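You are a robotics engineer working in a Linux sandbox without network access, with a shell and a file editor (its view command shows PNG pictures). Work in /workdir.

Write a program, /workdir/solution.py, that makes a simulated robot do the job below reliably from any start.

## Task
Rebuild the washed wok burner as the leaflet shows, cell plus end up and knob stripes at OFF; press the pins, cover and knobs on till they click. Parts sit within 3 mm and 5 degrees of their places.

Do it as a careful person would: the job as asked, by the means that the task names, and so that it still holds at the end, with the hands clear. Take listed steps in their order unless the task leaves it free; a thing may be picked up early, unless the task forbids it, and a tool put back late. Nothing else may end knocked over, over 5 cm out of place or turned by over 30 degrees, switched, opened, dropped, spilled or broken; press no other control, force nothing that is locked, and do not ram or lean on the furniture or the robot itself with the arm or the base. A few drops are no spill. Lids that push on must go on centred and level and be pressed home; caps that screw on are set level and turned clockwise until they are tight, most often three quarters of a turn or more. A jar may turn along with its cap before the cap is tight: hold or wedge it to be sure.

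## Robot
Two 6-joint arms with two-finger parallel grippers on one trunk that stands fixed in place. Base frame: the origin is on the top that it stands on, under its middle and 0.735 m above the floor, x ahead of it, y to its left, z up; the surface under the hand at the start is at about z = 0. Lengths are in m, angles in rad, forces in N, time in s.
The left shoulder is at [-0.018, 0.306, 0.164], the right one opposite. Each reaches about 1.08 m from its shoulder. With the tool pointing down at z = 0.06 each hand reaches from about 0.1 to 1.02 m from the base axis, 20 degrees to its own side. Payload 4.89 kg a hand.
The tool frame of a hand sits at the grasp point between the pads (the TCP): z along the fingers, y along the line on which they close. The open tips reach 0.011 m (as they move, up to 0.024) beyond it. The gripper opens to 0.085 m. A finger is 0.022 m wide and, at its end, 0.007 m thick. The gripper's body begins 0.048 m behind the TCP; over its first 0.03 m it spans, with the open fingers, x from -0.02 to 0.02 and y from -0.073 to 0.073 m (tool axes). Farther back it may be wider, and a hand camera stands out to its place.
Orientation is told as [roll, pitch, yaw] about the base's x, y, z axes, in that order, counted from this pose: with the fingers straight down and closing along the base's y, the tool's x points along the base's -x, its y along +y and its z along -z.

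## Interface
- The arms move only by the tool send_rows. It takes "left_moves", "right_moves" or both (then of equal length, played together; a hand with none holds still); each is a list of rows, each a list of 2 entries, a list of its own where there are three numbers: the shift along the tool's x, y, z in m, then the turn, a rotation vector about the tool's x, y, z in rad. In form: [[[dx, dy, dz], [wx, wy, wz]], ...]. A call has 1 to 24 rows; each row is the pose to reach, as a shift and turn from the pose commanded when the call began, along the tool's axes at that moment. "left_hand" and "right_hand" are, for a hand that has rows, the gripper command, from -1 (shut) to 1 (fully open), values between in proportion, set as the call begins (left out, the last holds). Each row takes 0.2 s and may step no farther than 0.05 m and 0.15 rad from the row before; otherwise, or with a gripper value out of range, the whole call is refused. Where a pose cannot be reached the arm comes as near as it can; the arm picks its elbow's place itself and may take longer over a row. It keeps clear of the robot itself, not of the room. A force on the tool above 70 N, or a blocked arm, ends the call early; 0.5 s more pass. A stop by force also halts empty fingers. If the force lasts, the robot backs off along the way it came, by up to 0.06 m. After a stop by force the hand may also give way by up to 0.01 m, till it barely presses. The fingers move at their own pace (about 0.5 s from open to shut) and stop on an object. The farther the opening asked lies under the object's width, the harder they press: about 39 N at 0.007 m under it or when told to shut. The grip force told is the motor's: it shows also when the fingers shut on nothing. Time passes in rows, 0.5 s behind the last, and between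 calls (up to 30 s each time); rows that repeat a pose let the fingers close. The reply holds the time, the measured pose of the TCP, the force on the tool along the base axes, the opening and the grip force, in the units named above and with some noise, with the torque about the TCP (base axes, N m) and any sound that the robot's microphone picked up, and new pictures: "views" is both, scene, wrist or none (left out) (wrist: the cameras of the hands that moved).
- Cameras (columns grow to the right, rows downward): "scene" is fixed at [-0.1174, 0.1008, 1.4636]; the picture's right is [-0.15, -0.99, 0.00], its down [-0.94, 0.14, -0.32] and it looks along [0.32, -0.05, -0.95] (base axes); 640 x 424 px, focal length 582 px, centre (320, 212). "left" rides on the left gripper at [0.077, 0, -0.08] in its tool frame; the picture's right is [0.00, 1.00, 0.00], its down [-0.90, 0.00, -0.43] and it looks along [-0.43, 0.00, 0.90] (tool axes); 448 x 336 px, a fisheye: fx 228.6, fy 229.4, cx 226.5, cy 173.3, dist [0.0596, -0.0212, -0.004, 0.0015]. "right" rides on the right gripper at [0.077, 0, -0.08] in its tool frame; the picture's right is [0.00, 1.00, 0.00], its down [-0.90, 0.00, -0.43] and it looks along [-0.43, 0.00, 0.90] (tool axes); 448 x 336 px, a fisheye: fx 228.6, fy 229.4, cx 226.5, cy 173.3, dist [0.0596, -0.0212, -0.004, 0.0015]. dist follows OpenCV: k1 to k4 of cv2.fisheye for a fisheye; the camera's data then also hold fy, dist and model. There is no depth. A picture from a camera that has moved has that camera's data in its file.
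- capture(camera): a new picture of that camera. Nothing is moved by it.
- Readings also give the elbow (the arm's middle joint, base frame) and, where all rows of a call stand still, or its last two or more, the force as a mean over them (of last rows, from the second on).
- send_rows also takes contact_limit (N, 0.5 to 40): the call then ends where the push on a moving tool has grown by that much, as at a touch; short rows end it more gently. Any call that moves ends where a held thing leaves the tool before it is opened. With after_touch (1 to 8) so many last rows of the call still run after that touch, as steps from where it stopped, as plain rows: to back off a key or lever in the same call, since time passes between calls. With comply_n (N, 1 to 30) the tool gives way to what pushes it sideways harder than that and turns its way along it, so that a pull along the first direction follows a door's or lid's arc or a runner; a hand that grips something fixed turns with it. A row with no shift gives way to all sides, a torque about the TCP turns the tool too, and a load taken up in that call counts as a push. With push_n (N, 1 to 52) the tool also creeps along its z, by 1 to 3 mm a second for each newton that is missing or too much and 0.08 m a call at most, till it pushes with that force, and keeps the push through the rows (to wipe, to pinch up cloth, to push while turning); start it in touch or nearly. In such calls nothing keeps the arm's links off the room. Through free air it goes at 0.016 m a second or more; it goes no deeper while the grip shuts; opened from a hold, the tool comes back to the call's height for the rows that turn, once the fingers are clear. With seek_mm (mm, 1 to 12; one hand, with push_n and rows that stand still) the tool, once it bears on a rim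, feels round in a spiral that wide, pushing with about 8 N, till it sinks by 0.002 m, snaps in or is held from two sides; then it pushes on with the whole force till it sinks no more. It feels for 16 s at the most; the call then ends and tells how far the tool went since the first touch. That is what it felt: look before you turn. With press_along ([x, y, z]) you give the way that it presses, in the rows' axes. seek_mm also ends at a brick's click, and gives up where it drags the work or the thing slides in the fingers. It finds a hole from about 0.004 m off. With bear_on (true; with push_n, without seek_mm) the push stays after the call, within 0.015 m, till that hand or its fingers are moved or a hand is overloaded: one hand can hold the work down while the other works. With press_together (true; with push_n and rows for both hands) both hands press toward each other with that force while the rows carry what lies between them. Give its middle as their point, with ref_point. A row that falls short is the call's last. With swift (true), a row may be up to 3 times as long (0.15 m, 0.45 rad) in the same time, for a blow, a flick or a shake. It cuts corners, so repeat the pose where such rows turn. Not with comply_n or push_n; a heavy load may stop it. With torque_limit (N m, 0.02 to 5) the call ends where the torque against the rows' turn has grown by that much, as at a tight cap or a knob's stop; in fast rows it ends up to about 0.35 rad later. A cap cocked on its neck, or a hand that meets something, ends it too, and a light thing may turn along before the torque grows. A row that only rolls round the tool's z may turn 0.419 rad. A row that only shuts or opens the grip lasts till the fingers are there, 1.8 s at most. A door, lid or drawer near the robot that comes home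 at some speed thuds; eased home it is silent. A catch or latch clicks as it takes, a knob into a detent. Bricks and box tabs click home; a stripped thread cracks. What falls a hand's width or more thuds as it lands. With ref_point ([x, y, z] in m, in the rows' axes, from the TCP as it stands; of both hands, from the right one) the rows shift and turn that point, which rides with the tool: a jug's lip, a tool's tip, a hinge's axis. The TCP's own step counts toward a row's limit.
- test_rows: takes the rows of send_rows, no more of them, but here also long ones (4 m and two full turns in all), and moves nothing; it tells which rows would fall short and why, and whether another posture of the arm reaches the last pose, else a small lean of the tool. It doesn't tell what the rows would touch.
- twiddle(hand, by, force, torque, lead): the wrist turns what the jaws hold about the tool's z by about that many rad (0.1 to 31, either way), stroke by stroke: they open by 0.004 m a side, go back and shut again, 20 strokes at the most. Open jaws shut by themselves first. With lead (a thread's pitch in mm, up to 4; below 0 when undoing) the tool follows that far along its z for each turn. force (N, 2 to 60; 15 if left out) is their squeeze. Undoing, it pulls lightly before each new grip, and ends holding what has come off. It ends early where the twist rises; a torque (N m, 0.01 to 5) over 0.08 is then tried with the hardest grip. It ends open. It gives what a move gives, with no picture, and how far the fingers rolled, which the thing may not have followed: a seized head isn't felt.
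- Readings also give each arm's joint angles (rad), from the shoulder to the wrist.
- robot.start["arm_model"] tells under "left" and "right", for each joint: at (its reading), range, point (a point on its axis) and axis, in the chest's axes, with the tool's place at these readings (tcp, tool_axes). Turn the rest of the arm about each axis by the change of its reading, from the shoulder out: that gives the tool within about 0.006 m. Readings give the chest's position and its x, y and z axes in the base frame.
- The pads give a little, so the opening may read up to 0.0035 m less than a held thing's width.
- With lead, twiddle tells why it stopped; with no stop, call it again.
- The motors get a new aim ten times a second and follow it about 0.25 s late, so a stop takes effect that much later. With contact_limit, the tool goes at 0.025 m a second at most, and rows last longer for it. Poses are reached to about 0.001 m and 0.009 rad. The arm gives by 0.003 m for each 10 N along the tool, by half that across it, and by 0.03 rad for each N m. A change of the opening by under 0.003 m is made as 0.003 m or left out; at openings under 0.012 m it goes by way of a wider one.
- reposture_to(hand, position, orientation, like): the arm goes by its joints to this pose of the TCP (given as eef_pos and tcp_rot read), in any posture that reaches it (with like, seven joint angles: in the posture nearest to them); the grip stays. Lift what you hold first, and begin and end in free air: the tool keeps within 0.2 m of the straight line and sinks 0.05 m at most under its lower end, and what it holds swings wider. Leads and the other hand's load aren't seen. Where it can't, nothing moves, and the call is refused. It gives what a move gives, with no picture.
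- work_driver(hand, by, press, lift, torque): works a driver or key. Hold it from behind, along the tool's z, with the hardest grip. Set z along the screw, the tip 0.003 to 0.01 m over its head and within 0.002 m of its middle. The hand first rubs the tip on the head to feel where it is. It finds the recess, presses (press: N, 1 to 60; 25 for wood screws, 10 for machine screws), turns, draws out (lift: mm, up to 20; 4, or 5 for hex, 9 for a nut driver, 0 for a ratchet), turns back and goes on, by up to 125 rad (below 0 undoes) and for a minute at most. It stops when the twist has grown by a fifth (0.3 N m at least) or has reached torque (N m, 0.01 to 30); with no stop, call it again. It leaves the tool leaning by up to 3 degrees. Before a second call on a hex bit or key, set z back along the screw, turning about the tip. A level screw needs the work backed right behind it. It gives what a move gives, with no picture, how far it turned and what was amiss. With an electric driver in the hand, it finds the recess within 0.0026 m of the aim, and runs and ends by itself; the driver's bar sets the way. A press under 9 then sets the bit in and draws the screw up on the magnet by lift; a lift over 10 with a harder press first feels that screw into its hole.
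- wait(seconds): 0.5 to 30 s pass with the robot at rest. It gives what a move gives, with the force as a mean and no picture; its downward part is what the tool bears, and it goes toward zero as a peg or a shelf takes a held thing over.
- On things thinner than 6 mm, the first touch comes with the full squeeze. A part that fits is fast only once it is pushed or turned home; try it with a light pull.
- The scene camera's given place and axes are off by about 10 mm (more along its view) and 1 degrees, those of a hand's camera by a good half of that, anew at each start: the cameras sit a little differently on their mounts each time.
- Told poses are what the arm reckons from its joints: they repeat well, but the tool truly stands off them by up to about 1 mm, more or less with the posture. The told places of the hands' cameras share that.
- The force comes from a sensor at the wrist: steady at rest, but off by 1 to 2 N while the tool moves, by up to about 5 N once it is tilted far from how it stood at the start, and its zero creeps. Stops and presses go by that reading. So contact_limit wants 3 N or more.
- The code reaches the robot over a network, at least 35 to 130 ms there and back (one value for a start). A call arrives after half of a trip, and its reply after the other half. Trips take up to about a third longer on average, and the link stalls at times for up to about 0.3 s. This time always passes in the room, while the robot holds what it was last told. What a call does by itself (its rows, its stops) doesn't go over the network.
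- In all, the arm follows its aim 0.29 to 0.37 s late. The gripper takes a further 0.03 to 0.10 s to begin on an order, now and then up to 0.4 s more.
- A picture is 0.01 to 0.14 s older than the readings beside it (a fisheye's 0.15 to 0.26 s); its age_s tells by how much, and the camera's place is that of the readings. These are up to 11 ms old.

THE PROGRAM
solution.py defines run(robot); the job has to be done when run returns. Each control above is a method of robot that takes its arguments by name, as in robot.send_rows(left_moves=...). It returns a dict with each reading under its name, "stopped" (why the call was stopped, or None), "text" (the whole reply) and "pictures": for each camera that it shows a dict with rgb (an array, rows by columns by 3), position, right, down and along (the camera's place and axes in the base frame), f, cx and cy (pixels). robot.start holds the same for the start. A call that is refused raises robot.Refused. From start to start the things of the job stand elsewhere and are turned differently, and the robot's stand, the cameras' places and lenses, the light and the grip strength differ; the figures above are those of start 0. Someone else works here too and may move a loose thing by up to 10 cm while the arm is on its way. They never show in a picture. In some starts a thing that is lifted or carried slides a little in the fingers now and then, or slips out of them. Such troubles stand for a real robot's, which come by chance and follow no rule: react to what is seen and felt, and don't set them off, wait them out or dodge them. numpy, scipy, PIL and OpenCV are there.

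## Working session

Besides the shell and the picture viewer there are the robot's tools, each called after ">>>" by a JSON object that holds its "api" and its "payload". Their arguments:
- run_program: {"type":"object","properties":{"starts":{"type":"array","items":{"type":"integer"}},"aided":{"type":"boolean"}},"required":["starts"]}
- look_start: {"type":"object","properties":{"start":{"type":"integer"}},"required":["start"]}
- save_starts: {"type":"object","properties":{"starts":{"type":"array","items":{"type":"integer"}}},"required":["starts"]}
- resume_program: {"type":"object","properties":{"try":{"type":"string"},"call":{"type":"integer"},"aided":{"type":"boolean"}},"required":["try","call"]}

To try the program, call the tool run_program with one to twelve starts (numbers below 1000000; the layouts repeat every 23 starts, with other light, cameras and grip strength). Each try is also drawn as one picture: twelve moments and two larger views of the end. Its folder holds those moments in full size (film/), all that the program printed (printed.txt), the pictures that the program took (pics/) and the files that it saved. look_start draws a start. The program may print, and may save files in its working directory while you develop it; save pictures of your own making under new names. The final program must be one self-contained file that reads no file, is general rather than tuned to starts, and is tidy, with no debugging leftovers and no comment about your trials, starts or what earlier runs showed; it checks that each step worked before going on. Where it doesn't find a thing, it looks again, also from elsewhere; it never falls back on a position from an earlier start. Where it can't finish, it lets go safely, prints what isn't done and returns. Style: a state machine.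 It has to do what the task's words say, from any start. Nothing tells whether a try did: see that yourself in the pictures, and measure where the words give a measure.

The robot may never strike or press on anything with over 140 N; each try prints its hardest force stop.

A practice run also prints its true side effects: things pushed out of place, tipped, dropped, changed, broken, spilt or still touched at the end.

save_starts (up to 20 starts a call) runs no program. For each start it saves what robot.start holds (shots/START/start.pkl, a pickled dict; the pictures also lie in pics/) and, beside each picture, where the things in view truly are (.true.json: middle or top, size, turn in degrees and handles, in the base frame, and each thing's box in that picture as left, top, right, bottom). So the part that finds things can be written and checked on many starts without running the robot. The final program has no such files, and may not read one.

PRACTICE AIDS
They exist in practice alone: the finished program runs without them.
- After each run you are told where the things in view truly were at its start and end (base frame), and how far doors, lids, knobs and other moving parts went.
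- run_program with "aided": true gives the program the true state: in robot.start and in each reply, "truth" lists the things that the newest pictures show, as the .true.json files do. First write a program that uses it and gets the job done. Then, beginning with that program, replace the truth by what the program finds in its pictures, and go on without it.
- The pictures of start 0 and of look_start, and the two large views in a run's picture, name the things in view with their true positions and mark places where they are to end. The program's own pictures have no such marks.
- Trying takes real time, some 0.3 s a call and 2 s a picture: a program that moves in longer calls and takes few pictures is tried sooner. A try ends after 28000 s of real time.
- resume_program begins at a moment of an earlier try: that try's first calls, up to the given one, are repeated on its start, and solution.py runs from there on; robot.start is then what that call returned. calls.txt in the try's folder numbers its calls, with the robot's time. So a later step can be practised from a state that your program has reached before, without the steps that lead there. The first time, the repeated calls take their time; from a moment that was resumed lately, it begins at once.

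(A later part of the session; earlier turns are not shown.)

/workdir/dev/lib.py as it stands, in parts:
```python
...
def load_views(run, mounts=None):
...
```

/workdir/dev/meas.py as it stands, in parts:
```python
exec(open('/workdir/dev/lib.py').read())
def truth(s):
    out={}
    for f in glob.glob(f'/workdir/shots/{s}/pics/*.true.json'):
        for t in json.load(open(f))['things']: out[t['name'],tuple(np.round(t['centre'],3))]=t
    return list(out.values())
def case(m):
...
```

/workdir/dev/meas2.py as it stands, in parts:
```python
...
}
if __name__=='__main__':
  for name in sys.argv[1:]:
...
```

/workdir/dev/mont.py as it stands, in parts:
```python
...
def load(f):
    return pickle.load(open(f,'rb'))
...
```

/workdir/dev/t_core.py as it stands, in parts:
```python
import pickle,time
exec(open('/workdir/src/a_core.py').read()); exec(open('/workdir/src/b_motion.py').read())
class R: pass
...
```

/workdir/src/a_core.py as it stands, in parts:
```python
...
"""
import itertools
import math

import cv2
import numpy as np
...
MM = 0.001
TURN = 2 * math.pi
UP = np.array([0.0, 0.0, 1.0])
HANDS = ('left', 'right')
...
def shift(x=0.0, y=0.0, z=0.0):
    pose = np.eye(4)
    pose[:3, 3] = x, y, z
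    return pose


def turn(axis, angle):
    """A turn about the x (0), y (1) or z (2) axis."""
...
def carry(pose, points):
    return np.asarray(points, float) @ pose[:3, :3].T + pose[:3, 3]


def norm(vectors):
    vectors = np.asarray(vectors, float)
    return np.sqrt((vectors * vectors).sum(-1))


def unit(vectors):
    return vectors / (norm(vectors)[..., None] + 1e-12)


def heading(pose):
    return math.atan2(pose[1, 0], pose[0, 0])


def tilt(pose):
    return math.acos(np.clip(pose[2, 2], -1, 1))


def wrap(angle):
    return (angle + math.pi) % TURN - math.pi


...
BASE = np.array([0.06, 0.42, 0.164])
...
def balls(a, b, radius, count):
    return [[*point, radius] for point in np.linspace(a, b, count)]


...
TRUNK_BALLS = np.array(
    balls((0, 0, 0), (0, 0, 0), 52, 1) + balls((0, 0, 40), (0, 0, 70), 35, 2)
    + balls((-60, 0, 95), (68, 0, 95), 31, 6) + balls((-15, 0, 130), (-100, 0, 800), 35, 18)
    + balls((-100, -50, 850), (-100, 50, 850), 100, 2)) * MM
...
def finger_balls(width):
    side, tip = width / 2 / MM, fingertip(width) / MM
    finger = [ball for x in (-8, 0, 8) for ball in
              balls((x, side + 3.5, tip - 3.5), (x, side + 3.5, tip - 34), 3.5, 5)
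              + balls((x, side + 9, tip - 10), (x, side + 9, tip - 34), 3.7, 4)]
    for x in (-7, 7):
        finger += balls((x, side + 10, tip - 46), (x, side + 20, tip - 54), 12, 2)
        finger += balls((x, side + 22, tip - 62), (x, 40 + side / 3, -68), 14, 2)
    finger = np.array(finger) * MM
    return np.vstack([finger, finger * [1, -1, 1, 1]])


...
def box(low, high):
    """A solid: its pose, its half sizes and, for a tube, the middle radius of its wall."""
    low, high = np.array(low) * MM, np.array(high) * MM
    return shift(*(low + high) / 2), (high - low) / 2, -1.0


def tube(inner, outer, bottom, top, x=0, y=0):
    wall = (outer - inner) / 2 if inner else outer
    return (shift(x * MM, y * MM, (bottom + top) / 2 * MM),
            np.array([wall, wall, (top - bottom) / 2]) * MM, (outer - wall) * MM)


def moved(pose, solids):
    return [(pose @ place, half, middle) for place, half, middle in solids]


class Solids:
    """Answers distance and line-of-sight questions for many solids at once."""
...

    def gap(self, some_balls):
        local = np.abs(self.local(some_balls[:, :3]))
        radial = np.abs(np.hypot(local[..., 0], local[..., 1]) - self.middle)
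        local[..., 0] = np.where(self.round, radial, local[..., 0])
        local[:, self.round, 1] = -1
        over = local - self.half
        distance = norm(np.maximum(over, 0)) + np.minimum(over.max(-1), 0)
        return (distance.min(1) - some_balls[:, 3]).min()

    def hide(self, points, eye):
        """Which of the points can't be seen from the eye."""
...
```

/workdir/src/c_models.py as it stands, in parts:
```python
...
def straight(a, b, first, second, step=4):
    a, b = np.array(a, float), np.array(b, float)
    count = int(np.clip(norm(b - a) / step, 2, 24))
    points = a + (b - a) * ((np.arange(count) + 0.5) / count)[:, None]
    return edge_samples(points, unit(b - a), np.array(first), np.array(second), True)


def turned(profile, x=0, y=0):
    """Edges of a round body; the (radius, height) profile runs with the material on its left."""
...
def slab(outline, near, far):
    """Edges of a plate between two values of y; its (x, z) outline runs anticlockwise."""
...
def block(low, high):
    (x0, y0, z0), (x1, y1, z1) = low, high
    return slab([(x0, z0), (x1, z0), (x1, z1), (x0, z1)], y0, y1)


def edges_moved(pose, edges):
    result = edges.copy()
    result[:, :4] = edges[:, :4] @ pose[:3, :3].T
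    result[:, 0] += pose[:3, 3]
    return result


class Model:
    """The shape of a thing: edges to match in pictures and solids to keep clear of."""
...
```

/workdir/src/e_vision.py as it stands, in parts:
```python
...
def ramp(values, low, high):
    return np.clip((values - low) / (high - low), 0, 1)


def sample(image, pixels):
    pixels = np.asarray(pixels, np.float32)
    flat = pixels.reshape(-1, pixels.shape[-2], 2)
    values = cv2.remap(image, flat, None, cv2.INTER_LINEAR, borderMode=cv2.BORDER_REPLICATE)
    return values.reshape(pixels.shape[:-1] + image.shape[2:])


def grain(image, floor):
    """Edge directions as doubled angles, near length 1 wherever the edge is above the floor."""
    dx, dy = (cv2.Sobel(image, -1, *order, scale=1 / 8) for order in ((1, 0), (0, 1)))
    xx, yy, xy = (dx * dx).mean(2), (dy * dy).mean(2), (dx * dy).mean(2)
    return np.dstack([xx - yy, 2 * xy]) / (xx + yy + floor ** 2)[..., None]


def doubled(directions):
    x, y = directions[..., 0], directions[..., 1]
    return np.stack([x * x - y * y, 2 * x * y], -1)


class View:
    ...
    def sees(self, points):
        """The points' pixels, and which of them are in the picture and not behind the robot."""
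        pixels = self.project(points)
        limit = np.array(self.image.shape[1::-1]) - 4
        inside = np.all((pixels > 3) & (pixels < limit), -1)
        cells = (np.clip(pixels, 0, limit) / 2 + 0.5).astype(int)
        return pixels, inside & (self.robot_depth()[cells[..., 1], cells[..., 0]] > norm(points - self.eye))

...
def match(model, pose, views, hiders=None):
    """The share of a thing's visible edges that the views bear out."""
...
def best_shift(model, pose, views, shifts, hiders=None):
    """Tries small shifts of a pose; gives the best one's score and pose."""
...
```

View /workdir/pics/a.png

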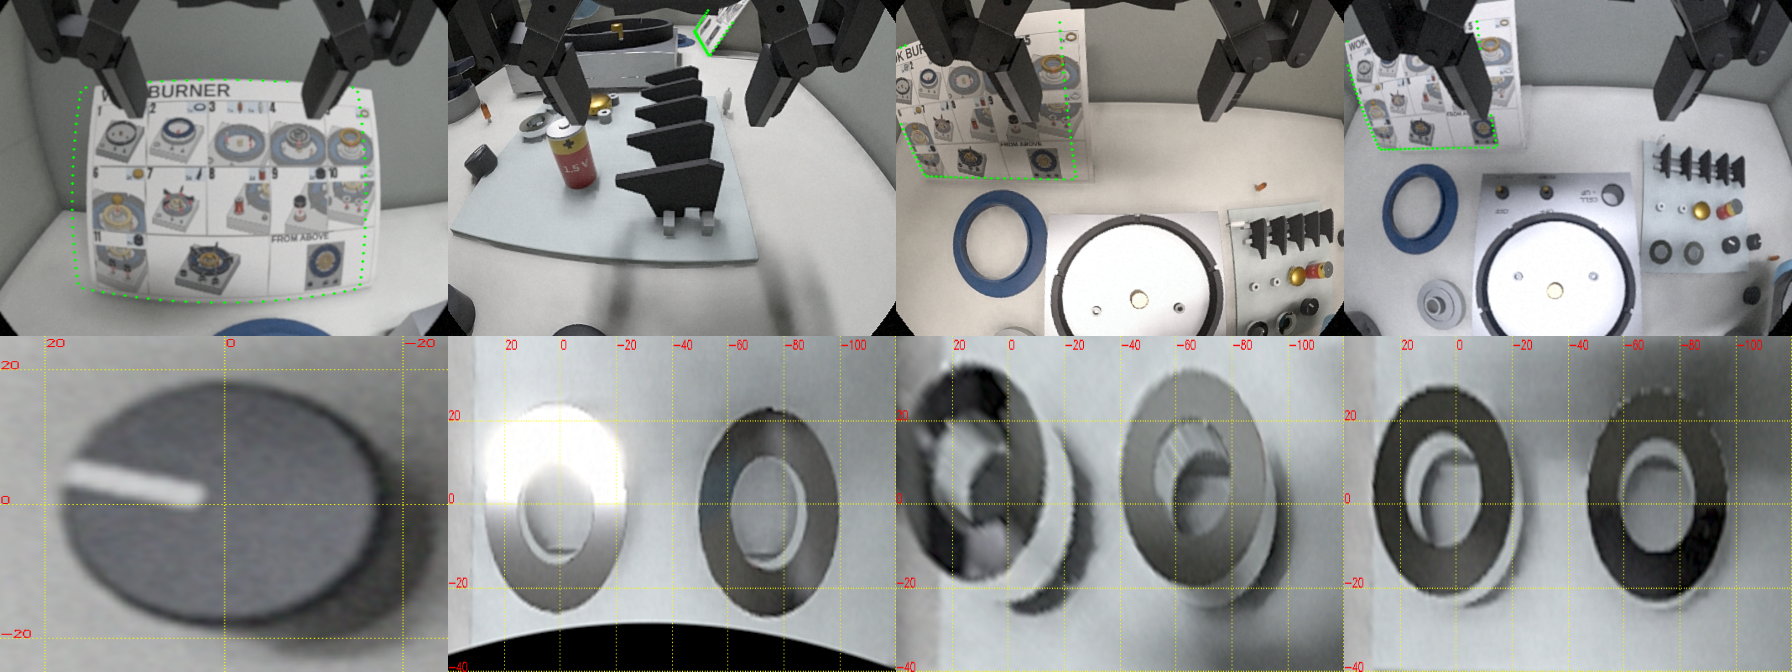

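```bash
cd /workdir && python3 - <<'E'
import re
p='src/a_core.py'; s=open(p).read()
s=s.replace('''    def gap(self, some_balls):
        local = np.abs(self.local(some_balls[:, :3]))
''','''    def distance(self, points):
        local = np.abs(self.local(points))
''').replace('''        distance = norm(np.maximum(over, 0)) + np.minimum(over.max(-1), 0)
        return (distance.min(1) - some_balls[:, 3]).min()
''','''        return (norm(np.maximum(over, 0)) + np.minimum(over.max(-1), 0)).min(1)

    def gap(self, some_balls):
        return (self.distance(some_balls[:, :3]) - some_balls[:, 3]).min()
''').replace('''        finger += balls((x, side + 22, tip - 62), (x, 40 + side / 3, -68), 14, 2)
''','''        finger += balls((x, side + 22, tip - 62), (x, 40 + side / 3, -68), 14, 2)
        finger += balls((x * 1.6, side + 4, tip - 49), (x * 1.6, 9 + side / 3, -50), 9, 2)
''')
s=s.replace("import itertools\nimport math\n","import itertools\nimport math\nfrom dataclasses import dataclass\n")
open(p,'w').write(s)
E
cat > src/d_parts.py <<'E'


# ---------------------------------------------------------------- the things of the job (mm)
# The case's frame stands on the table under the brass post, with x from the knobs to the burner.

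DECK = 70.5
SOCKETS = ((-19, 58.6), (-19, -58.6))
SPINDLES = ((-157, -15), (-157, -92))
WELL = (-152, 98)
SLOTS = [turn(2, k * TURN / 5) for k in range(5)]
RACK = [(0, 48 * k) for k in range(-2, 3)]
HOLDERS = ((-86, 100), (-86, 50))
STANDS = ((-176, 100), (-176, 28))


def case_model():
    corners = [(125, 135, DECK), (-195, 135, DECK), (-195, -135, DECK), (125, -135, DECK)]
    edges = [straight(a, b, UP, unit(np.cross(np.subtract(b, a), UP)))
             for a, b in zip(corners, corners[1:] + corners[:1])]
    edges += [turned([(119, DECK), (118, DECK), (118, 100), (108, 100), (108, 99)]),
              turned([(13, DECK), (12, DECK), (12, 98.5), (0, 98.5)]),
              turned([(22, DECK), (20.8, DECK), (20.8, 71.4), (17.2, 71.4), (17.2, 71)], *WELL)]
    solids = [box((-195, -135, 0), (125, 135, DECK)), tube(108, 118, DECK, 100), tube(0, 12, DECK, 98.5)]
    for place in SOCKETS:
        edges.append(turned([(9, DECK), (7.5, DECK), (7.5, 82), (3.6, 82), (3.6, 81.9)], *place))
        solids.append(tube(0, 7.5, DECK, 82, *place))
    for place in SPINDLES:
        edges.append(turned([(13, DECK), (12, DECK), (12, 78), (3.9, 78), (3.9, 95.4), (0, 95.4)], *place))
        solids += [tube(0, 12, DECK, 78, *place), tube(0, 3.9, DECK, 95.4, *place)]
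    for slot, side in itertools.product(SLOTS, (-1, 1)):
        y, inward = 3.5 * side, (0, -side, 0)
        edges.append(edges_moved(slot, np.vstack([
            straight((109, y, 100), (117, y, 100), UP, inward, 2),
            straight((108, y, 91), (108, y, 99), (-1, 0, 0), inward, 2),
            straight((118, y, 91), (118, y, 99), (1, 0, 0), inward, 2)])))
    return Model(edges, solids)


def mat_model():
    blocks = [((-214, -135, 0), (66, 135, 8))] + [((x - 4, -114, 8), (x + 4, 114, 22)) for x in (1.5, 30.5)]
    edges = [block(*corners) for corners in blocks]
    edges += [turned([(9, 8), (8.4, 8), (8.4, 22), (3.4, 22), (3.4, 21.9)], *place) for place in HOLDERS]
    solids = [box(*corners) for corners in blocks] + [tube(0, 8.4, 8, 22, *place) for place in HOLDERS]
    return Model(edges, solids + [tube(0, 20, 8, 15, *place) for place in STANDS])


def leaflet_model():
    corners = [(0, 205, 5), (0, -205, 5), (150, -205, 265), (150, 205, 265)]
    front = unit(np.array([-260.0, 0, 150]))
    edges = [straight(a, b, front, -front) for a, b in zip(corners, corners[1:] + corners[:1])]
    return Model(edges, moved(turn(1, math.pi / 6), [box((-8, -220, -20), (120, 220, 310))]))


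def knob_model():
    stripe = [straight((3, y, 24), (17, y, 24), UP, UP, 1.5) for y in (-2, 2)]
    return Model([turned([(0, 0), (18.9, 0), (18.9, 23.4), (18.3, 24), (0, 24)])] + stripe * 2,
                 [tube(0, 18.6, 0, 24)])


CASE, MAT, LEAFLET = case_model(), mat_model(), leaflet_model()
PIN = Model([turned([(0, 0), (2.5, 0), (2.5, 10), (5.9, 10), (5.9, 33), (3.5, 36), (1.5, 36), (1.5, 43), (0, 43)])],
            [tube(0, 2.5, 0, 10), tube(0, 5.9, 10, 33), tube(0, 1.5, 33, 43)])
PAN = Model([turned([(72.3, 0), (106, 0), (106, 3), (76.4, 3), (76.4, 20), (72.3, 20), (72.3, 0), (73, 0)])],
            [tube(72.3, 106, 0, 3), tube(72.3, 76.4, 0, 20)])
HEAD = Model([turned([(13, 0), (49.8, 0), (49.8, 22), (34.5, 22), (34.5, 25), (31, 25), (31, 22), (17.3, 22),
                      (17.3, 44), (13, 44), (13, 0), (14, 0)])],
             [tube(13, 49.8, 0, 22), tube(31, 34.5, 22, 25), tube(13, 17.3, 22, 44)])
RING = Model([turned([(36.2, 0), (51.8, 0), (51.8, 16), (36.2, 16), (36.2, 0), (37, 0)])], [tube(36.2, 51.8, 0, 16)])
BURNER = Model([turned([(0, 0), (12, 0), (12, 8), (19.9, 8), (19.9, 18.8), (14, 21), (0, 22)])],
               [tube(0, 12, 0, 8), tube(0, 19.9, 8, 19), tube(0, 13, 19, 21)])
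ARM = Model([slab([(-35.6, 45.6), (-16.3, 37.6), (-8.2, 11.3), (13.8, 11.3), (13.8, 24), (24.8, 24), (24.8, 11.3),
                   (36, 11.3), (36, 64), (25, 68.2), (-35.6, 52)], -3, 3)],
            [box((-8, -3, 11.3), (13.8, 3, 24)), box((24.8, -3, 11.3), (36, 3, 64)), box((-12, -3, 24), (36, 3, 58)),
             box((-35.6, -3, 45.6), (-12, 3, 52)), box((12, -3, 58), (34, 3, 64.5))])
CELL = Model([turned([(0, 0), (16.4, 0), (16.4, 58.7), (15.6, 59.5), (4.6, 59.5), (4.6, 61), (0, 61)]),
              turned([(16.4, 42.5), (16.4, 42.6), (16.3, 42.6)])], [tube(0, 16.2, 0, 59.5)])
COVER = Model([turned([(0, 0), (21.3, 0), (21.3, 18.3), (15, 20.2), (0, 21)])], [tube(0, 21.3, 0, 18.5)])
BEZEL = Model([turned([(12.7, 0), (23.8, 0), (23.8, 9), (12.7, 9), (12.7, 0), (13, 0)])], [tube(12.7, 23.8, 0, 9)])
KNOB = knob_model()


def seats(places, height):
    return [shift(x * MM, y * MM, height * MM) for x, y in places]


@dataclass(eq=False)
class Kind:
    """What the program knows of one kind of part; lengths in mm."""
    name: str
    model: Model
    colour: str           # what it looks like in the slice at the height below
    level: float
    seats: list           # where it belongs, in the case's frame
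    entry: float          # how far it goes in from the first place where it can catch
    thickness: float      # between the pads
    band: tuple           # from which height to which the pads may hold it
    wall: float = 0       # how far from its axis the pads hold it
    round: bool = True
    topples: bool = False
    press: float = 0      # the push in N that clicks it home


MIDDLE = [(0, 0)]
KINDS = [
    Kind('drip pan', PAN, 'blue', 2, seats(MIDDLE, DECK), 30, 4.2, (5, 20), wall=74.3),
    Kind('white spark pin', PIN, 'speck', 22, seats(SOCKETS[:1], 72), 10, 12, (21, 33), topples=True, press=25),
    Kind('copper flame sensor', PIN, 'copper', 22, seats(SOCKETS[1:], 72), 10, 12, (21, 33), topples=True, press=25),
    Kind('burner head', HEAD, None, 22, seats(MIDDLE, DECK), 28, 35, (28, 44)),
    Kind('flame ring', RING, 'brass', 16, seats(MIDDLE, DECK + 22), 4, 16, (5, 16), wall=43.3),
    Kind('centre burner', BURNER, 'brass', 18.8, seats(MIDDLE, DECK + 36), 8, 40, (9, 19)),
    Kind('support arm', ARM, 'dark', 48, [slot @ shift(93.7 * MM, 0, 64 * MM) for slot in SLOTS],
         25, 6, (42, 64), wall=17, round=False, topples=True),
    Kind('cell', CELL, 'red', 25, seats([WELL], 25), 46, 33, (48, 59), topples=True),
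    Kind('cell cover', COVER, 'dark', 18.3, seats([WELL], 71), 14, 43, (7, 18), press=25),
    Kind('bezel', BEZEL, None, 9, seats(SPINDLES, DECK), 8, 48, (1.5, 9)),
    Kind('knob', KNOB, 'dark', 24, seats(SPINDLES, 80), 15, 38, (8, 24), round=False, press=25)]
E
cat > src/f_scene.py <<'E'


# ---------------------------------------------------------------- finding things

CELL_SIZE = 0.002
GOOD_MATCH = 0.5
STANDING = [0.01, 0.01, 1e-6, 1e-6, 1e-6, 0.2]
LOOSE = [0.01, 0.01, 0.01, 0.3, 0.3, 0.3]


def colour_map(image, colour):
    """How much each pixel of a balanced picture looks like the named colour."""
    red, green, blue = np.moveaxis(image, -1, 0)
    if colour == 'dark':
        return ramp(-image.max(-1), -0.55, -0.35)
    if colour == 'speck':
        level = np.log(image.mean(-1) + 0.05)
        return ramp(np.abs(cv2.GaussianBlur(level, (0, 0), 1) - cv2.GaussianBlur(level, (0, 0), 3.5)), 0.005, 0.05)
    if colour == 'teal':
        return ramp((green - red) / (green + red + 0.1), 0.005, 0.035) * ramp(green, 0.3, 0.5)
    warmth = (red - blue) / (red + blue + 0.1)
    if colour == 'blue':
        return ramp(-warmth, 0.1, 0.22)
    hue = (green - blue) / np.maximum(red - blue, 0.01)
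    low, high = {'red': (-0.4, 0.2), 'copper': (0.15, 0.52), 'brass': (0.52, 1.1)}[colour]
    return ramp(warmth, 0.12, 0.3) * ramp(hue, low - 0.05, low + 0.05) * ramp(-hue, -high - 0.05, -high + 0.05)


def flat_grid(xs, ys, height=0.0):
    return np.stack(np.broadcast_arrays(np.asarray(xs)[None, :], np.asarray(ys)[:, None], height), -1)


def nearby(reach, step):
    offsets = np.arange(-reach, reach + step / 2, step)
    return flat_grid(offsets, offsets).reshape(-1, 3)


def chart(views, area, height, colour, hiders):
    """Colour and edge directions on a level plane, as all the views together show them."""
    coarse = flat_grid(*(np.arange(low, high, 4 * CELL_SIZE) for low, high in area), height)
    size = (coarse.shape[1] * 4, coarse.shape[0] * 4)
    total, weights = np.zeros((*size[::-1], 3), np.float32), np.full(size[::-1], 0.1, np.float32)
    for view in views:
        pixels, seen = view.sees(coarse)
        distance = norm(coarse - view.eye)
        seen &= distance < 0.6
        if seen.any():
            seen[seen] = ~hiders.hide(coarse[seen], view.eye)
            weight = cv2.erode(np.float32(seen * np.minimum(0.3 / distance, 1.3) ** 3), np.ones((2, 2)))
            weight = cv2.resize(weight, size)
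            flat = sample(view.image, cv2.resize(np.float32(pixels), size))
            total[..., :2] += grain(flat, 0.025) * weight[..., None]
            if colour:
                total[..., 2] += colour_map(flat, colour) * weight
            weights += weight
    return total / weights[..., None], coarse[0, 0] - [1.5 * CELL_SIZE, 1.5 * CELL_SIZE, 0]


def stencil(model, level, spin):
    """What a chart shows of a thing, sliced at a level: its rims and its coloured area."""
    half = math.ceil((np.hypot(*model.edges[:, 0, :2].T).max() + 0.012) / CELL_SIZE)
    offsets = np.arange(-half, half + 1) * CELL_SIZE
    grid = flat_grid(offsets, offsets, level - 0.5 * MM)
    distance = model.bulk.distance(carry(turn(2, -spin), grid.reshape(-1, 3))).reshape(grid.shape[:2])
    inside, around = distance < 0, (distance > 0.003) & (distance < 0.011)
    kernel = np.zeros(grid.shape, np.float32)
    kernel[..., 2] = inside / inside.sum() - 0.7 * around / around.sum()
    edges = edges_moved(turn(2, spin), model.edges)
    rims = edges[(np.abs(edges[:, 0, 2] - level) < 0.8 * MM) & (np.abs(edges[:, 1, 2]) < 0.1)]
    for place, tangent in rims[:, :2]:
        column, row = np.round(place[:2] / CELL_SIZE).astype(int) + half
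        kernel[row, column, :2] -= doubled(tangent) / len(rims)
    return kernel


def spots(model, colour, level, spins, views, area, floor, hiders, count):
    """The likeliest poses of a thing that stands on a floor at the given height."""
    evidence, corner = chart(views, area, floor + level, colour, hiders)
    responses = [cv2.filter2D(evidence[..., channel], -1, kernel[..., channel], borderType=cv2.BORDER_CONSTANT)
                 for kernel in (stencil(model, level, spin) for spin in spins) for channel in range(3)]
    responses = np.reshape(responses, (len(spins), 3, *evidence.shape[:2]))
    rims, tint = responses[:, :2].sum(1), responses[:, 2]
    responses = np.minimum(tint + rims, 2 * tint) if colour else rims
    best = responses.max(0)
    rows, columns = np.nonzero((best == maximum_filter(best, 9)) & (best > (0.25 if colour else 0.17)))
    order = np.argsort(-best[rows, columns])[:count]
    return [shift(corner[0] + column * CELL_SIZE, corner[1] + row * CELL_SIZE, floor)
            @ turn(2, spins[responses[:, row, column].argmax()]) for row, column in zip(rows[order], columns[order])]


def closest(views, point, count=5):
    """The nearest views that show a point."""
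    shown = [view for view in views if view.sees(point[None])[1][0]]
    return sorted(shown, key=lambda view: norm(view.eye - point))[:count]


def stripe_turned(pose, views):
    """A knob's pose, turned so that its x runs along the white stripe, and how clear that is."""
    angles = np.linspace(0, TURN, 120, endpoint=False)
    radii = np.linspace(5, 16, 8)[:, None] * MM
    points = carry(pose, np.stack(np.broadcast_arrays(radii * np.cos(angles), radii * np.sin(angles), 0.024), -1))
    total, counts = np.zeros(len(angles)), np.full(len(angles), 0.5)
    for view in views:
        pixels, seen = view.sees(points)
        level = sample(view.image, pixels).mean(-1)
        sides = np.maximum(np.roll(level, 12, 1), np.roll(level, -12, 1))
        total += ((level - sides) / (level + sides + 0.1) * seen).sum(0)
        counts += seen.sum(0)
    score = total / counts
    near = np.abs(wrap(angles - angles[score.argmax()])) < 0.3
    mean = (np.maximum(score - score.max() / 2, 0) * near * np.exp(1j * angles)).sum()
    return pose @ turn(2, np.angle(mean)), score.max()


@dataclass(eq=False)
class Part:
    kind: Kind
    pose: np.ndarray = None      # None while it isn't known to lie anywhere
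    seat: np.ndarray = None      # in the case's frame, once it sits there

    @property
    def middle(self):
        return carry(self.pose, self.kind.model.middle)


class Scene:
    """What is known of the table and the things on it."""

    def __init__(self, robot_balls):
        self.mounts = {hand: np.eye(4) for hand in HANDS}
        self.case = self.mat = self.leaflet = None
        self.parts = [Part(kind) for kind in KINDS for _ in kind.seats]
        low = (robot_balls[:, :3] - robot_balls[:, 3:]).min(0)
        high = (robot_balls[:, :3] + robot_balls[:, 3:]).max(0)
        self.far = max(high[0], 0.7)
        self.right, self.left = min(low[1], -BASE[1] - 0.1), max(high[1], BASE[1] + 0.1)

    @property
    def area(self):
        return (-0.06, self.far), (self.right, self.left)

    def fixtures(self):
        solids = [box((-2000, -2000, -100), (2000, 2000, 0))]
        for model, pose in ((CASE, self.case), (MAT, self.mat), (LEAFLET, self.leaflet)):
            solids += moved(pose, model.solids) if pose is not None else []
        return solids

    def things(self, *without):
        return self.fixtures() + [solid for part in self.parts if part.pose is not None and part not in without
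                                  for solid in moved(part.pose, part.kind.model.solids)]

    def walls(self):
        return [box((-2000, -3000, 0), (2000, self.right / MM, 2000)),
                box((-2000, self.left / MM, 0), (2000, 3000, 2000)),
                box((self.far / MM, -2000, 0), (3000, 2000, 2000))]

    def find_walls(self, views):
        """The table's edges, where the bright top meets the darker walls."""
        def edge(places, others, across):
            points = flat_grid(places, others)[..., ::1] if across == 0 else flat_grid(others, places).swapaxes(0, 1)
            total, counts = 0, 10
            for view in views:
                pixels, seen = view.sees(points)
                level = np.log(sample(view.image, pixels).mean(-1) + 0.05)
                seen = seen[:, :-4] & seen[:, 4:]
                total += (np.clip(level[:, :-4] - level[:, 4:], -0.3, 0.3) * seen).sum(0)
                counts += seen.sum(0)
            score = total / counts
            return places[score.argmax() + 2] if score.max() > 0.13 else None

        along = np.arange(0, 0.6, 0.02)
        found = (edge(np.arange(-0.45, -1.2, -0.002), along, 1), edge(np.arange(0.45, 1.2, 0.002), along, 1),
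                 edge(np.arange(0.6, 1.0, 0.002), np.arange(-0.5, 0, 0.02), 0))
        self.right, self.left, self.far = (old if new is None else new for old, new
                                           in zip((self.right, self.left, self.far), found))
        return dict(zip(('right', 'left', 'far'), found))

    def find_case(self, views):
        tried = []
        for spot in spots(CASE, 'dark', 0.1, [0], views, self.area, 0, Solids(self.walls()), 2):
            near = closest(views, carry(spot, [0, 0, 0.1]), 4)
            tried += [best_shift(CASE, spot @ turn(2, spin), near, nearby(0.012, 0.003))
                      for spin in np.arange(0, TURN, 0.07)]
        fitted = [fit(CASE, pose, views, STANDING, reaches=(8, 5, 3))
                  for _, pose in sorted(tried, key=lambda entry: -entry[0])[:1]]
        if fitted and match(CASE, fitted[0], views) > 0.3:
            self.case = fitted[0]
            return True
        return False

    def calibrate(self, hand, views):
        """Fits the case and the way that this hand's camera sits on its mount."""
        own = [view for view in views if view.hand == hand]
        self.case = fit(CASE, self.case, own, STANDING, reaches=(10, 8, 6, 4, 3), calibrate=True)
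        self.case = fit(CASE, self.case, own, STANDING, reaches=(3, 2, 1.5), calibrate=True)
        return match(CASE, self.case, own)

    def find_leaflet(self, views):
        hiders = Solids(moved(self.case, CASE.solids))
        score, pose = max((best_shift(LEAFLET, shift(x, y), views, nearby(0.03, 0.004), hiders)
                           for x in self.far - np.array([0.17, 0.23])
                           for y in np.arange(self.right + 0.23, self.left - 0.2, 0.06)), key=lambda entry: entry[0])
        self.leaflet = pose if score > 0.2 else None

    def find_mat(self, views):
        hiders = Solids(self.fixtures())
        tried = []
        for spot in spots(MAT, 'teal', 0.008, np.arange(0, TURN / 2, 0.1), views, self.area, 0, hiders, 1):
            middle = spot @ shift(*MAT.middle[:2])
            near = closest(views, middle[:3, 3], 4)
            tried += [best_shift(MAT, middle @ turn(2, quarter * TURN / 4 + spin) @ shift(*-MAT.middle[:2]),
                                 near, nearby(0.018, 0.003), hiders)
                      for quarter in range(4) for spin in np.arange(-0.12, 0.13, 0.03)]
        if tried:
            pose = fit(MAT, max(tried, key=lambda entry: entry[0])[1], near, STANDING, hiders)
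            if match(MAT, pose, near, hiders) > 0.35:
                self.mat = pose

    def floor_under(self, point):
        """The height of the table, the mat or the deck there."""
        heights = np.arange(0, 0.11, 0.5 * MM) + 0.25 * MM
        column = np.column_stack(np.broadcast_arrays(point[0], point[1], heights))
        return heights[np.argmax(Solids(self.fixtures()).distance(column) > 0)] - 0.25 * MM

    def measure(self, kind, pose, views, hiders):
        """Refines a part's pose; it is taken to stand level unless a lean fits clearly better."""
        model = kind.model
        middle = carry(pose, model.middle)
        level = shift(*middle[:2]) @ turn(2, heading(pose)) @ shift(*-model.middle[:2])
        level[2, 3] = self.floor_under(middle)
        if kind.model is ARM and 0 < level[2, 3] < 0.03:
            level[2, 3] = 0
        results = []
        for start, slack, handicap in ((level, STANDING, 0), (pose, LOOSE, 0.07)):
            start = best_shift(model, start, views, nearby(0.006, 0.0015), hiders)[1]
            if model is KNOB:
                start = stripe_turned(fit(model, start, views, slack, hiders, (4, 3)), views)[0]
            result = fit(model, start, views, slack, hiders, (4, 3, 2, 1.5))
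            results.append((match(model, result, views, hiders) - handicap, result))
        score, pose = max(results, key=lambda entry: entry[0])
        if model in (KNOB, COVER) and (stripe_turned(pose, views)[1] > 0.1) != (model is KNOB):
            score -= 0.3
        return score, pose

    def toppled(self, kind, pose, views, hiders):
        """The best poses for a part that leans or lies where an upright one was guessed."""
        model, tried = kind.model, []
        x, y, _ = carry(pose, model.middle)
        floor = self.floor_under((x, y))
        for lean, spin in itertools.product((0.5, 0.95, TURN / 4), np.arange(0, TURN, TURN / 18)):
            rest = turn(2, spin) @ turn(0, lean) @ shift(*-model.middle)
            rest = shift(x, y, floor - carry(rest, model.edges[:, 0])[:, 2].min()) @ rest
            tried.append(best_shift(model, rest, views[:3], nearby(0.012, 0.002), hiders))
        return [pose for _, pose in sorted(tried, key=lambda entry: -entry[0])[:4]]

    def candidates(self, kind, views, area, floors, count):
        hiders = Solids(self.things())
        level = kind.level * MM
        spins = np.arange(0, TURN, 0.26) if kind.model is ARM else [0]
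        guesses = [spot for floor in floors
                   for spot in spots(kind.model, kind.colour, level, spins, views, area, floor, hiders, count)]
        if kind.model is ARM and self.mat is not None:
            guesses = [self.mat @ seat for seat in seats(RACK, 0)] + guesses[:count - len(RACK)]
        found = []
        for guess in guesses:
            near = closest(views, carry(guess, [0, 0, level]))
            if near:
                results = [self.measure(kind, guess, near, hiders)]
                if kind.topples and results[0][0] < 0.6:
                    results += [self.measure(kind, pose, near, hiders) for pose in self.toppled(kind, guess, near, hiders)]
                found.append(max(results, key=lambda entry: entry[0]))
        return found

    def vacant(self, kind, pose):
        """Whether a part could be there without running into what is known."""
        cores = [carry(pose @ place, [max(middle, 0), 0, 0]) for place, _, middle in kind.model.solids]
        return Solids(self.things() + self.walls()).distance(np.array(cores)).min() > -0.5 * MM

    def find_parts(self, views, area=None, floors=(0.004,), wanted=None):
        """Looks for the parts whose places aren't known, the plainest kinds first."""
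        for colours in (('blue', 'brass', 'red', 'copper'), ('dark', None), ('speck',)):
            missing = [part for part in wanted or self.parts if part.pose is None and part.kind.colour in colours]
            found = [(score, kind, pose) for kind in dict.fromkeys(part.kind for part in missing)
                     for score, pose in self.candidates(kind, views, area or self.area, floors, len(kind.seats) + 4)]
            for score, kind, pose in sorted(found, key=lambda entry: -entry[0]):
                part = next((part for part in missing if part.kind is kind and part.pose is None), None)
                ok = part and score > GOOD_MATCH and self.vacant(kind, pose)
                trace(kind.name, round(score, 2), (carry(pose, kind.model.middle) / MM).round(), round(tilt(pose), 2), 'TAKEN' if ok else '')
                if ok:
                    part.pose = pose
E
cat > dev/t_find.py <<'E'
exec(open('/workdir/dev/lib.py').read())
VERB='-v' in sys.argv
def trace(*a):
    if VERB: print('   ',*a)
def truth(s):
    out={}
    for f in glob.glob(f'/workdir/shots/{s}/pics/*.true.json'):
        for t in json.load(open(f))['things']: out[t['name'],tuple(np.round(t['centre'],3))]=t
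    return list(out.values())
def report(S,s):
    T=truth(s%23)
    for p in S.parts:
        if p.pose is None: print('  MISSING',p.kind.name); continue
        c=[t for t in T if p.kind.name.split()[-1] in t['name'].split()[-2:] and (p.kind.name!='cell' or 'red' in t['name'])]
        t=min(c,key=lambda t:norm(t['centre']-p.middle)) if c else None
        d=None if t is None else ((p.middle-t['centre'])/MM).round(1)
        if t is None or norm(d)>2.5 or tilt(p.pose)>0 or t['tilt']>1: print('  ',p.kind.name,(p.middle/MM).round(),d,'tilt',round(math.degrees(tilt(p.pose))),t and t['tilt'])
if __name__=='__main__':
  for run in [a for a in sys.argv[1:] if a[0]!='-']:
    s=int(run.split('start')[1]); t0=time.time()
    S=Scene(TRUNK_BALLS); V,_=load_views(run,S.mounts)
    print(run,'case',S.find_case([v for v in V if v.hand=='right'][:2]), (S.case[:2,3]/MM).round(1), round(heading(S.case),3), round(time.time()-t0,1))
    for h in HANDS: print(h,S.calibrate(h,V).round(2),(S.case[:2,3]/MM).round(1))
    print(S.find_walls(V), round(time.time()-t0,1)); S.find_leaflet(V); print('leaflet',S.leaflet[:2,3].round(3), round(time.time()-t0,1)); S.find_mat(V); print('mat',S.mat[:2,3].round(4),round(heading(S.mat),3), round(time.time()-t0,1))
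    S.find_parts(V); print(round(time.time()-t0,1)); report(S,s)
E
python3 dev/t_find.py -v 009_start22
```

```text
009_start22 case True [ 342.9 -115.9] -0.006 1.4
left 0.84 [ 341.  -117.7]
right 0.83 [ 341.1 -117.4]
{'right': np.float64(-0.8420000000000003), 'left': np.float64(0.5720000000000001), 'far': np.float64(0.7420000000000001)} 4.1Traceback (most recent call last):
  File "/workdir/dev/t_find.py", line 24, in <module>
    print(S.find_walls(V), round(time.time()-t0,1)); S.find_leaflet(V); print('leaflet',S.leaflet[:2,3].round(3), round(time.time()-t0,1)); S.find_mat(V); print('mat',S.mat[:2,3].round(4),round(heading(S.mat),3), round(time.time()-t0,1))
                                                                                        ~~~~~~~~~^^^^^^
TypeError: 'NoneType' object is not subscriptable
```

```bash
cd /workdir && ls -la . src dev && wc -l src/*.py
```

```text
.:
total 56
drwxr-xr-x  8 agent agent  4096 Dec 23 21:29 .
drwxr-xr-x 22 root  root   4096 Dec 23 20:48 ..
drwxr-xr-x  2 agent agent  4096 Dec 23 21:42 dev
drwxr-xr-x  2 agent agent  4096 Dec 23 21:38 pics
drwxr-xr-x 12 agent agent  4096 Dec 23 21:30 runs
drwxr-xr-x 28 agent agent  4096 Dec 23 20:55 shots
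-rw-r--r--  1 agent agent 17450 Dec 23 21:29 solution.py
drwxr-xr-x  2 agent agent  4096 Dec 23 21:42 src
drwxr-xr-x  3 agent agent  4096 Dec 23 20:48 start0

dev:
total 104
drwxr-xr-x 2 agent agent 4096 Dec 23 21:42 .
drwxr-xr-x 8 agent agent 4096 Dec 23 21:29 ..
-rw-r--r-- 1 agent agent 3320 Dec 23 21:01 base.py
-rw-r--r-- 1 agent agent  750 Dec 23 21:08 c1.pkl
-rw-r--r-- 1 agent agent 1017 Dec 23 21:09 c2.pkl
-rw-r--r-- 1 agent agent 3189 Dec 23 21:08 case_fit.py
-rw-r--r-- 1 agent agent 2616 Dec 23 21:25 col_fit.py
-rw-r--r-- 1 agent agent 3910 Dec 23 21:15 fit.py
-rw-r--r-- 1 agent agent 2381 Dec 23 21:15 geo.py
-rw-r--r-- 1 agent agent 1732 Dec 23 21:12 kin.py
-rw-r--r-- 1 agent agent 3643 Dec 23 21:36 lib.py
-rw-r--r-- 1 agent agent 1280 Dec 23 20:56 m1.py
-rw-r--r-- 1 agent agent 1106 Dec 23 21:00 m2.py
-rw-r--r-- 1 agent agent 1336 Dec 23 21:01 m3.py
-rw-r--r-- 1 agent agent 1880 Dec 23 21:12 m4.py
-rw-r--r-- 1 agent agent 2235 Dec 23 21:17 m5.py
-rw-r--r-- 1 agent agent 2210 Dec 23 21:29 m6.py
-rw-r--r-- 1 agent agent 2718 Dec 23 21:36 meas.py
-rw-r--r-- 1 agent agent 3446 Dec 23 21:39 meas2.py
-rw-r--r-- 1 agent agent 2934 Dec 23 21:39 meas3.py
-rw-r--r-- 1 agent agent 1920 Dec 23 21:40 meas4.py
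-rw-r--r-- 1 agent agent  683 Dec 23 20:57 mont.py
-rw-r--r-- 1 agent agent  568 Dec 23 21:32 mont2.py
-rw-r--r-- 1 agent agent 1062 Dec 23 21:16 t.py
-rw-r--r-- 1 agent agent  799 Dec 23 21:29 t_core.py
-rw-r--r-- 1 agent agent 1608 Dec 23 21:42 t_find.py

src:
total 68
drwxr-xr-x 2 agent agent  4096 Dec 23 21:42 .
drwxr-xr-x 8 agent agent  4096 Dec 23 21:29 ..
-rw-r--r-- 1 agent agent  9110 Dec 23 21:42 a_core.py
-rw-r--r-- 1 agent agent  6299 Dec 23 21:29 b_motion.py
-rw-r--r-- 1 agent agent  4047 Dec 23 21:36 c_models.py
-rw-r--r-- 1 agent agent  6642 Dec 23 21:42 d_parts.py
-rw-r--r-- 1 agent agent  9322 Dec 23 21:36 e_vision.py
-rw-r--r-- 1 agent agent 15366 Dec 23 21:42 f_scene.py
  243 src/a_core.py
  147 src/b_motion.py
   86 src/c_models.py
  116 src/d_parts.py
  187 src/e_vision.py
  290 src/f_scene.py
 1069 total
```

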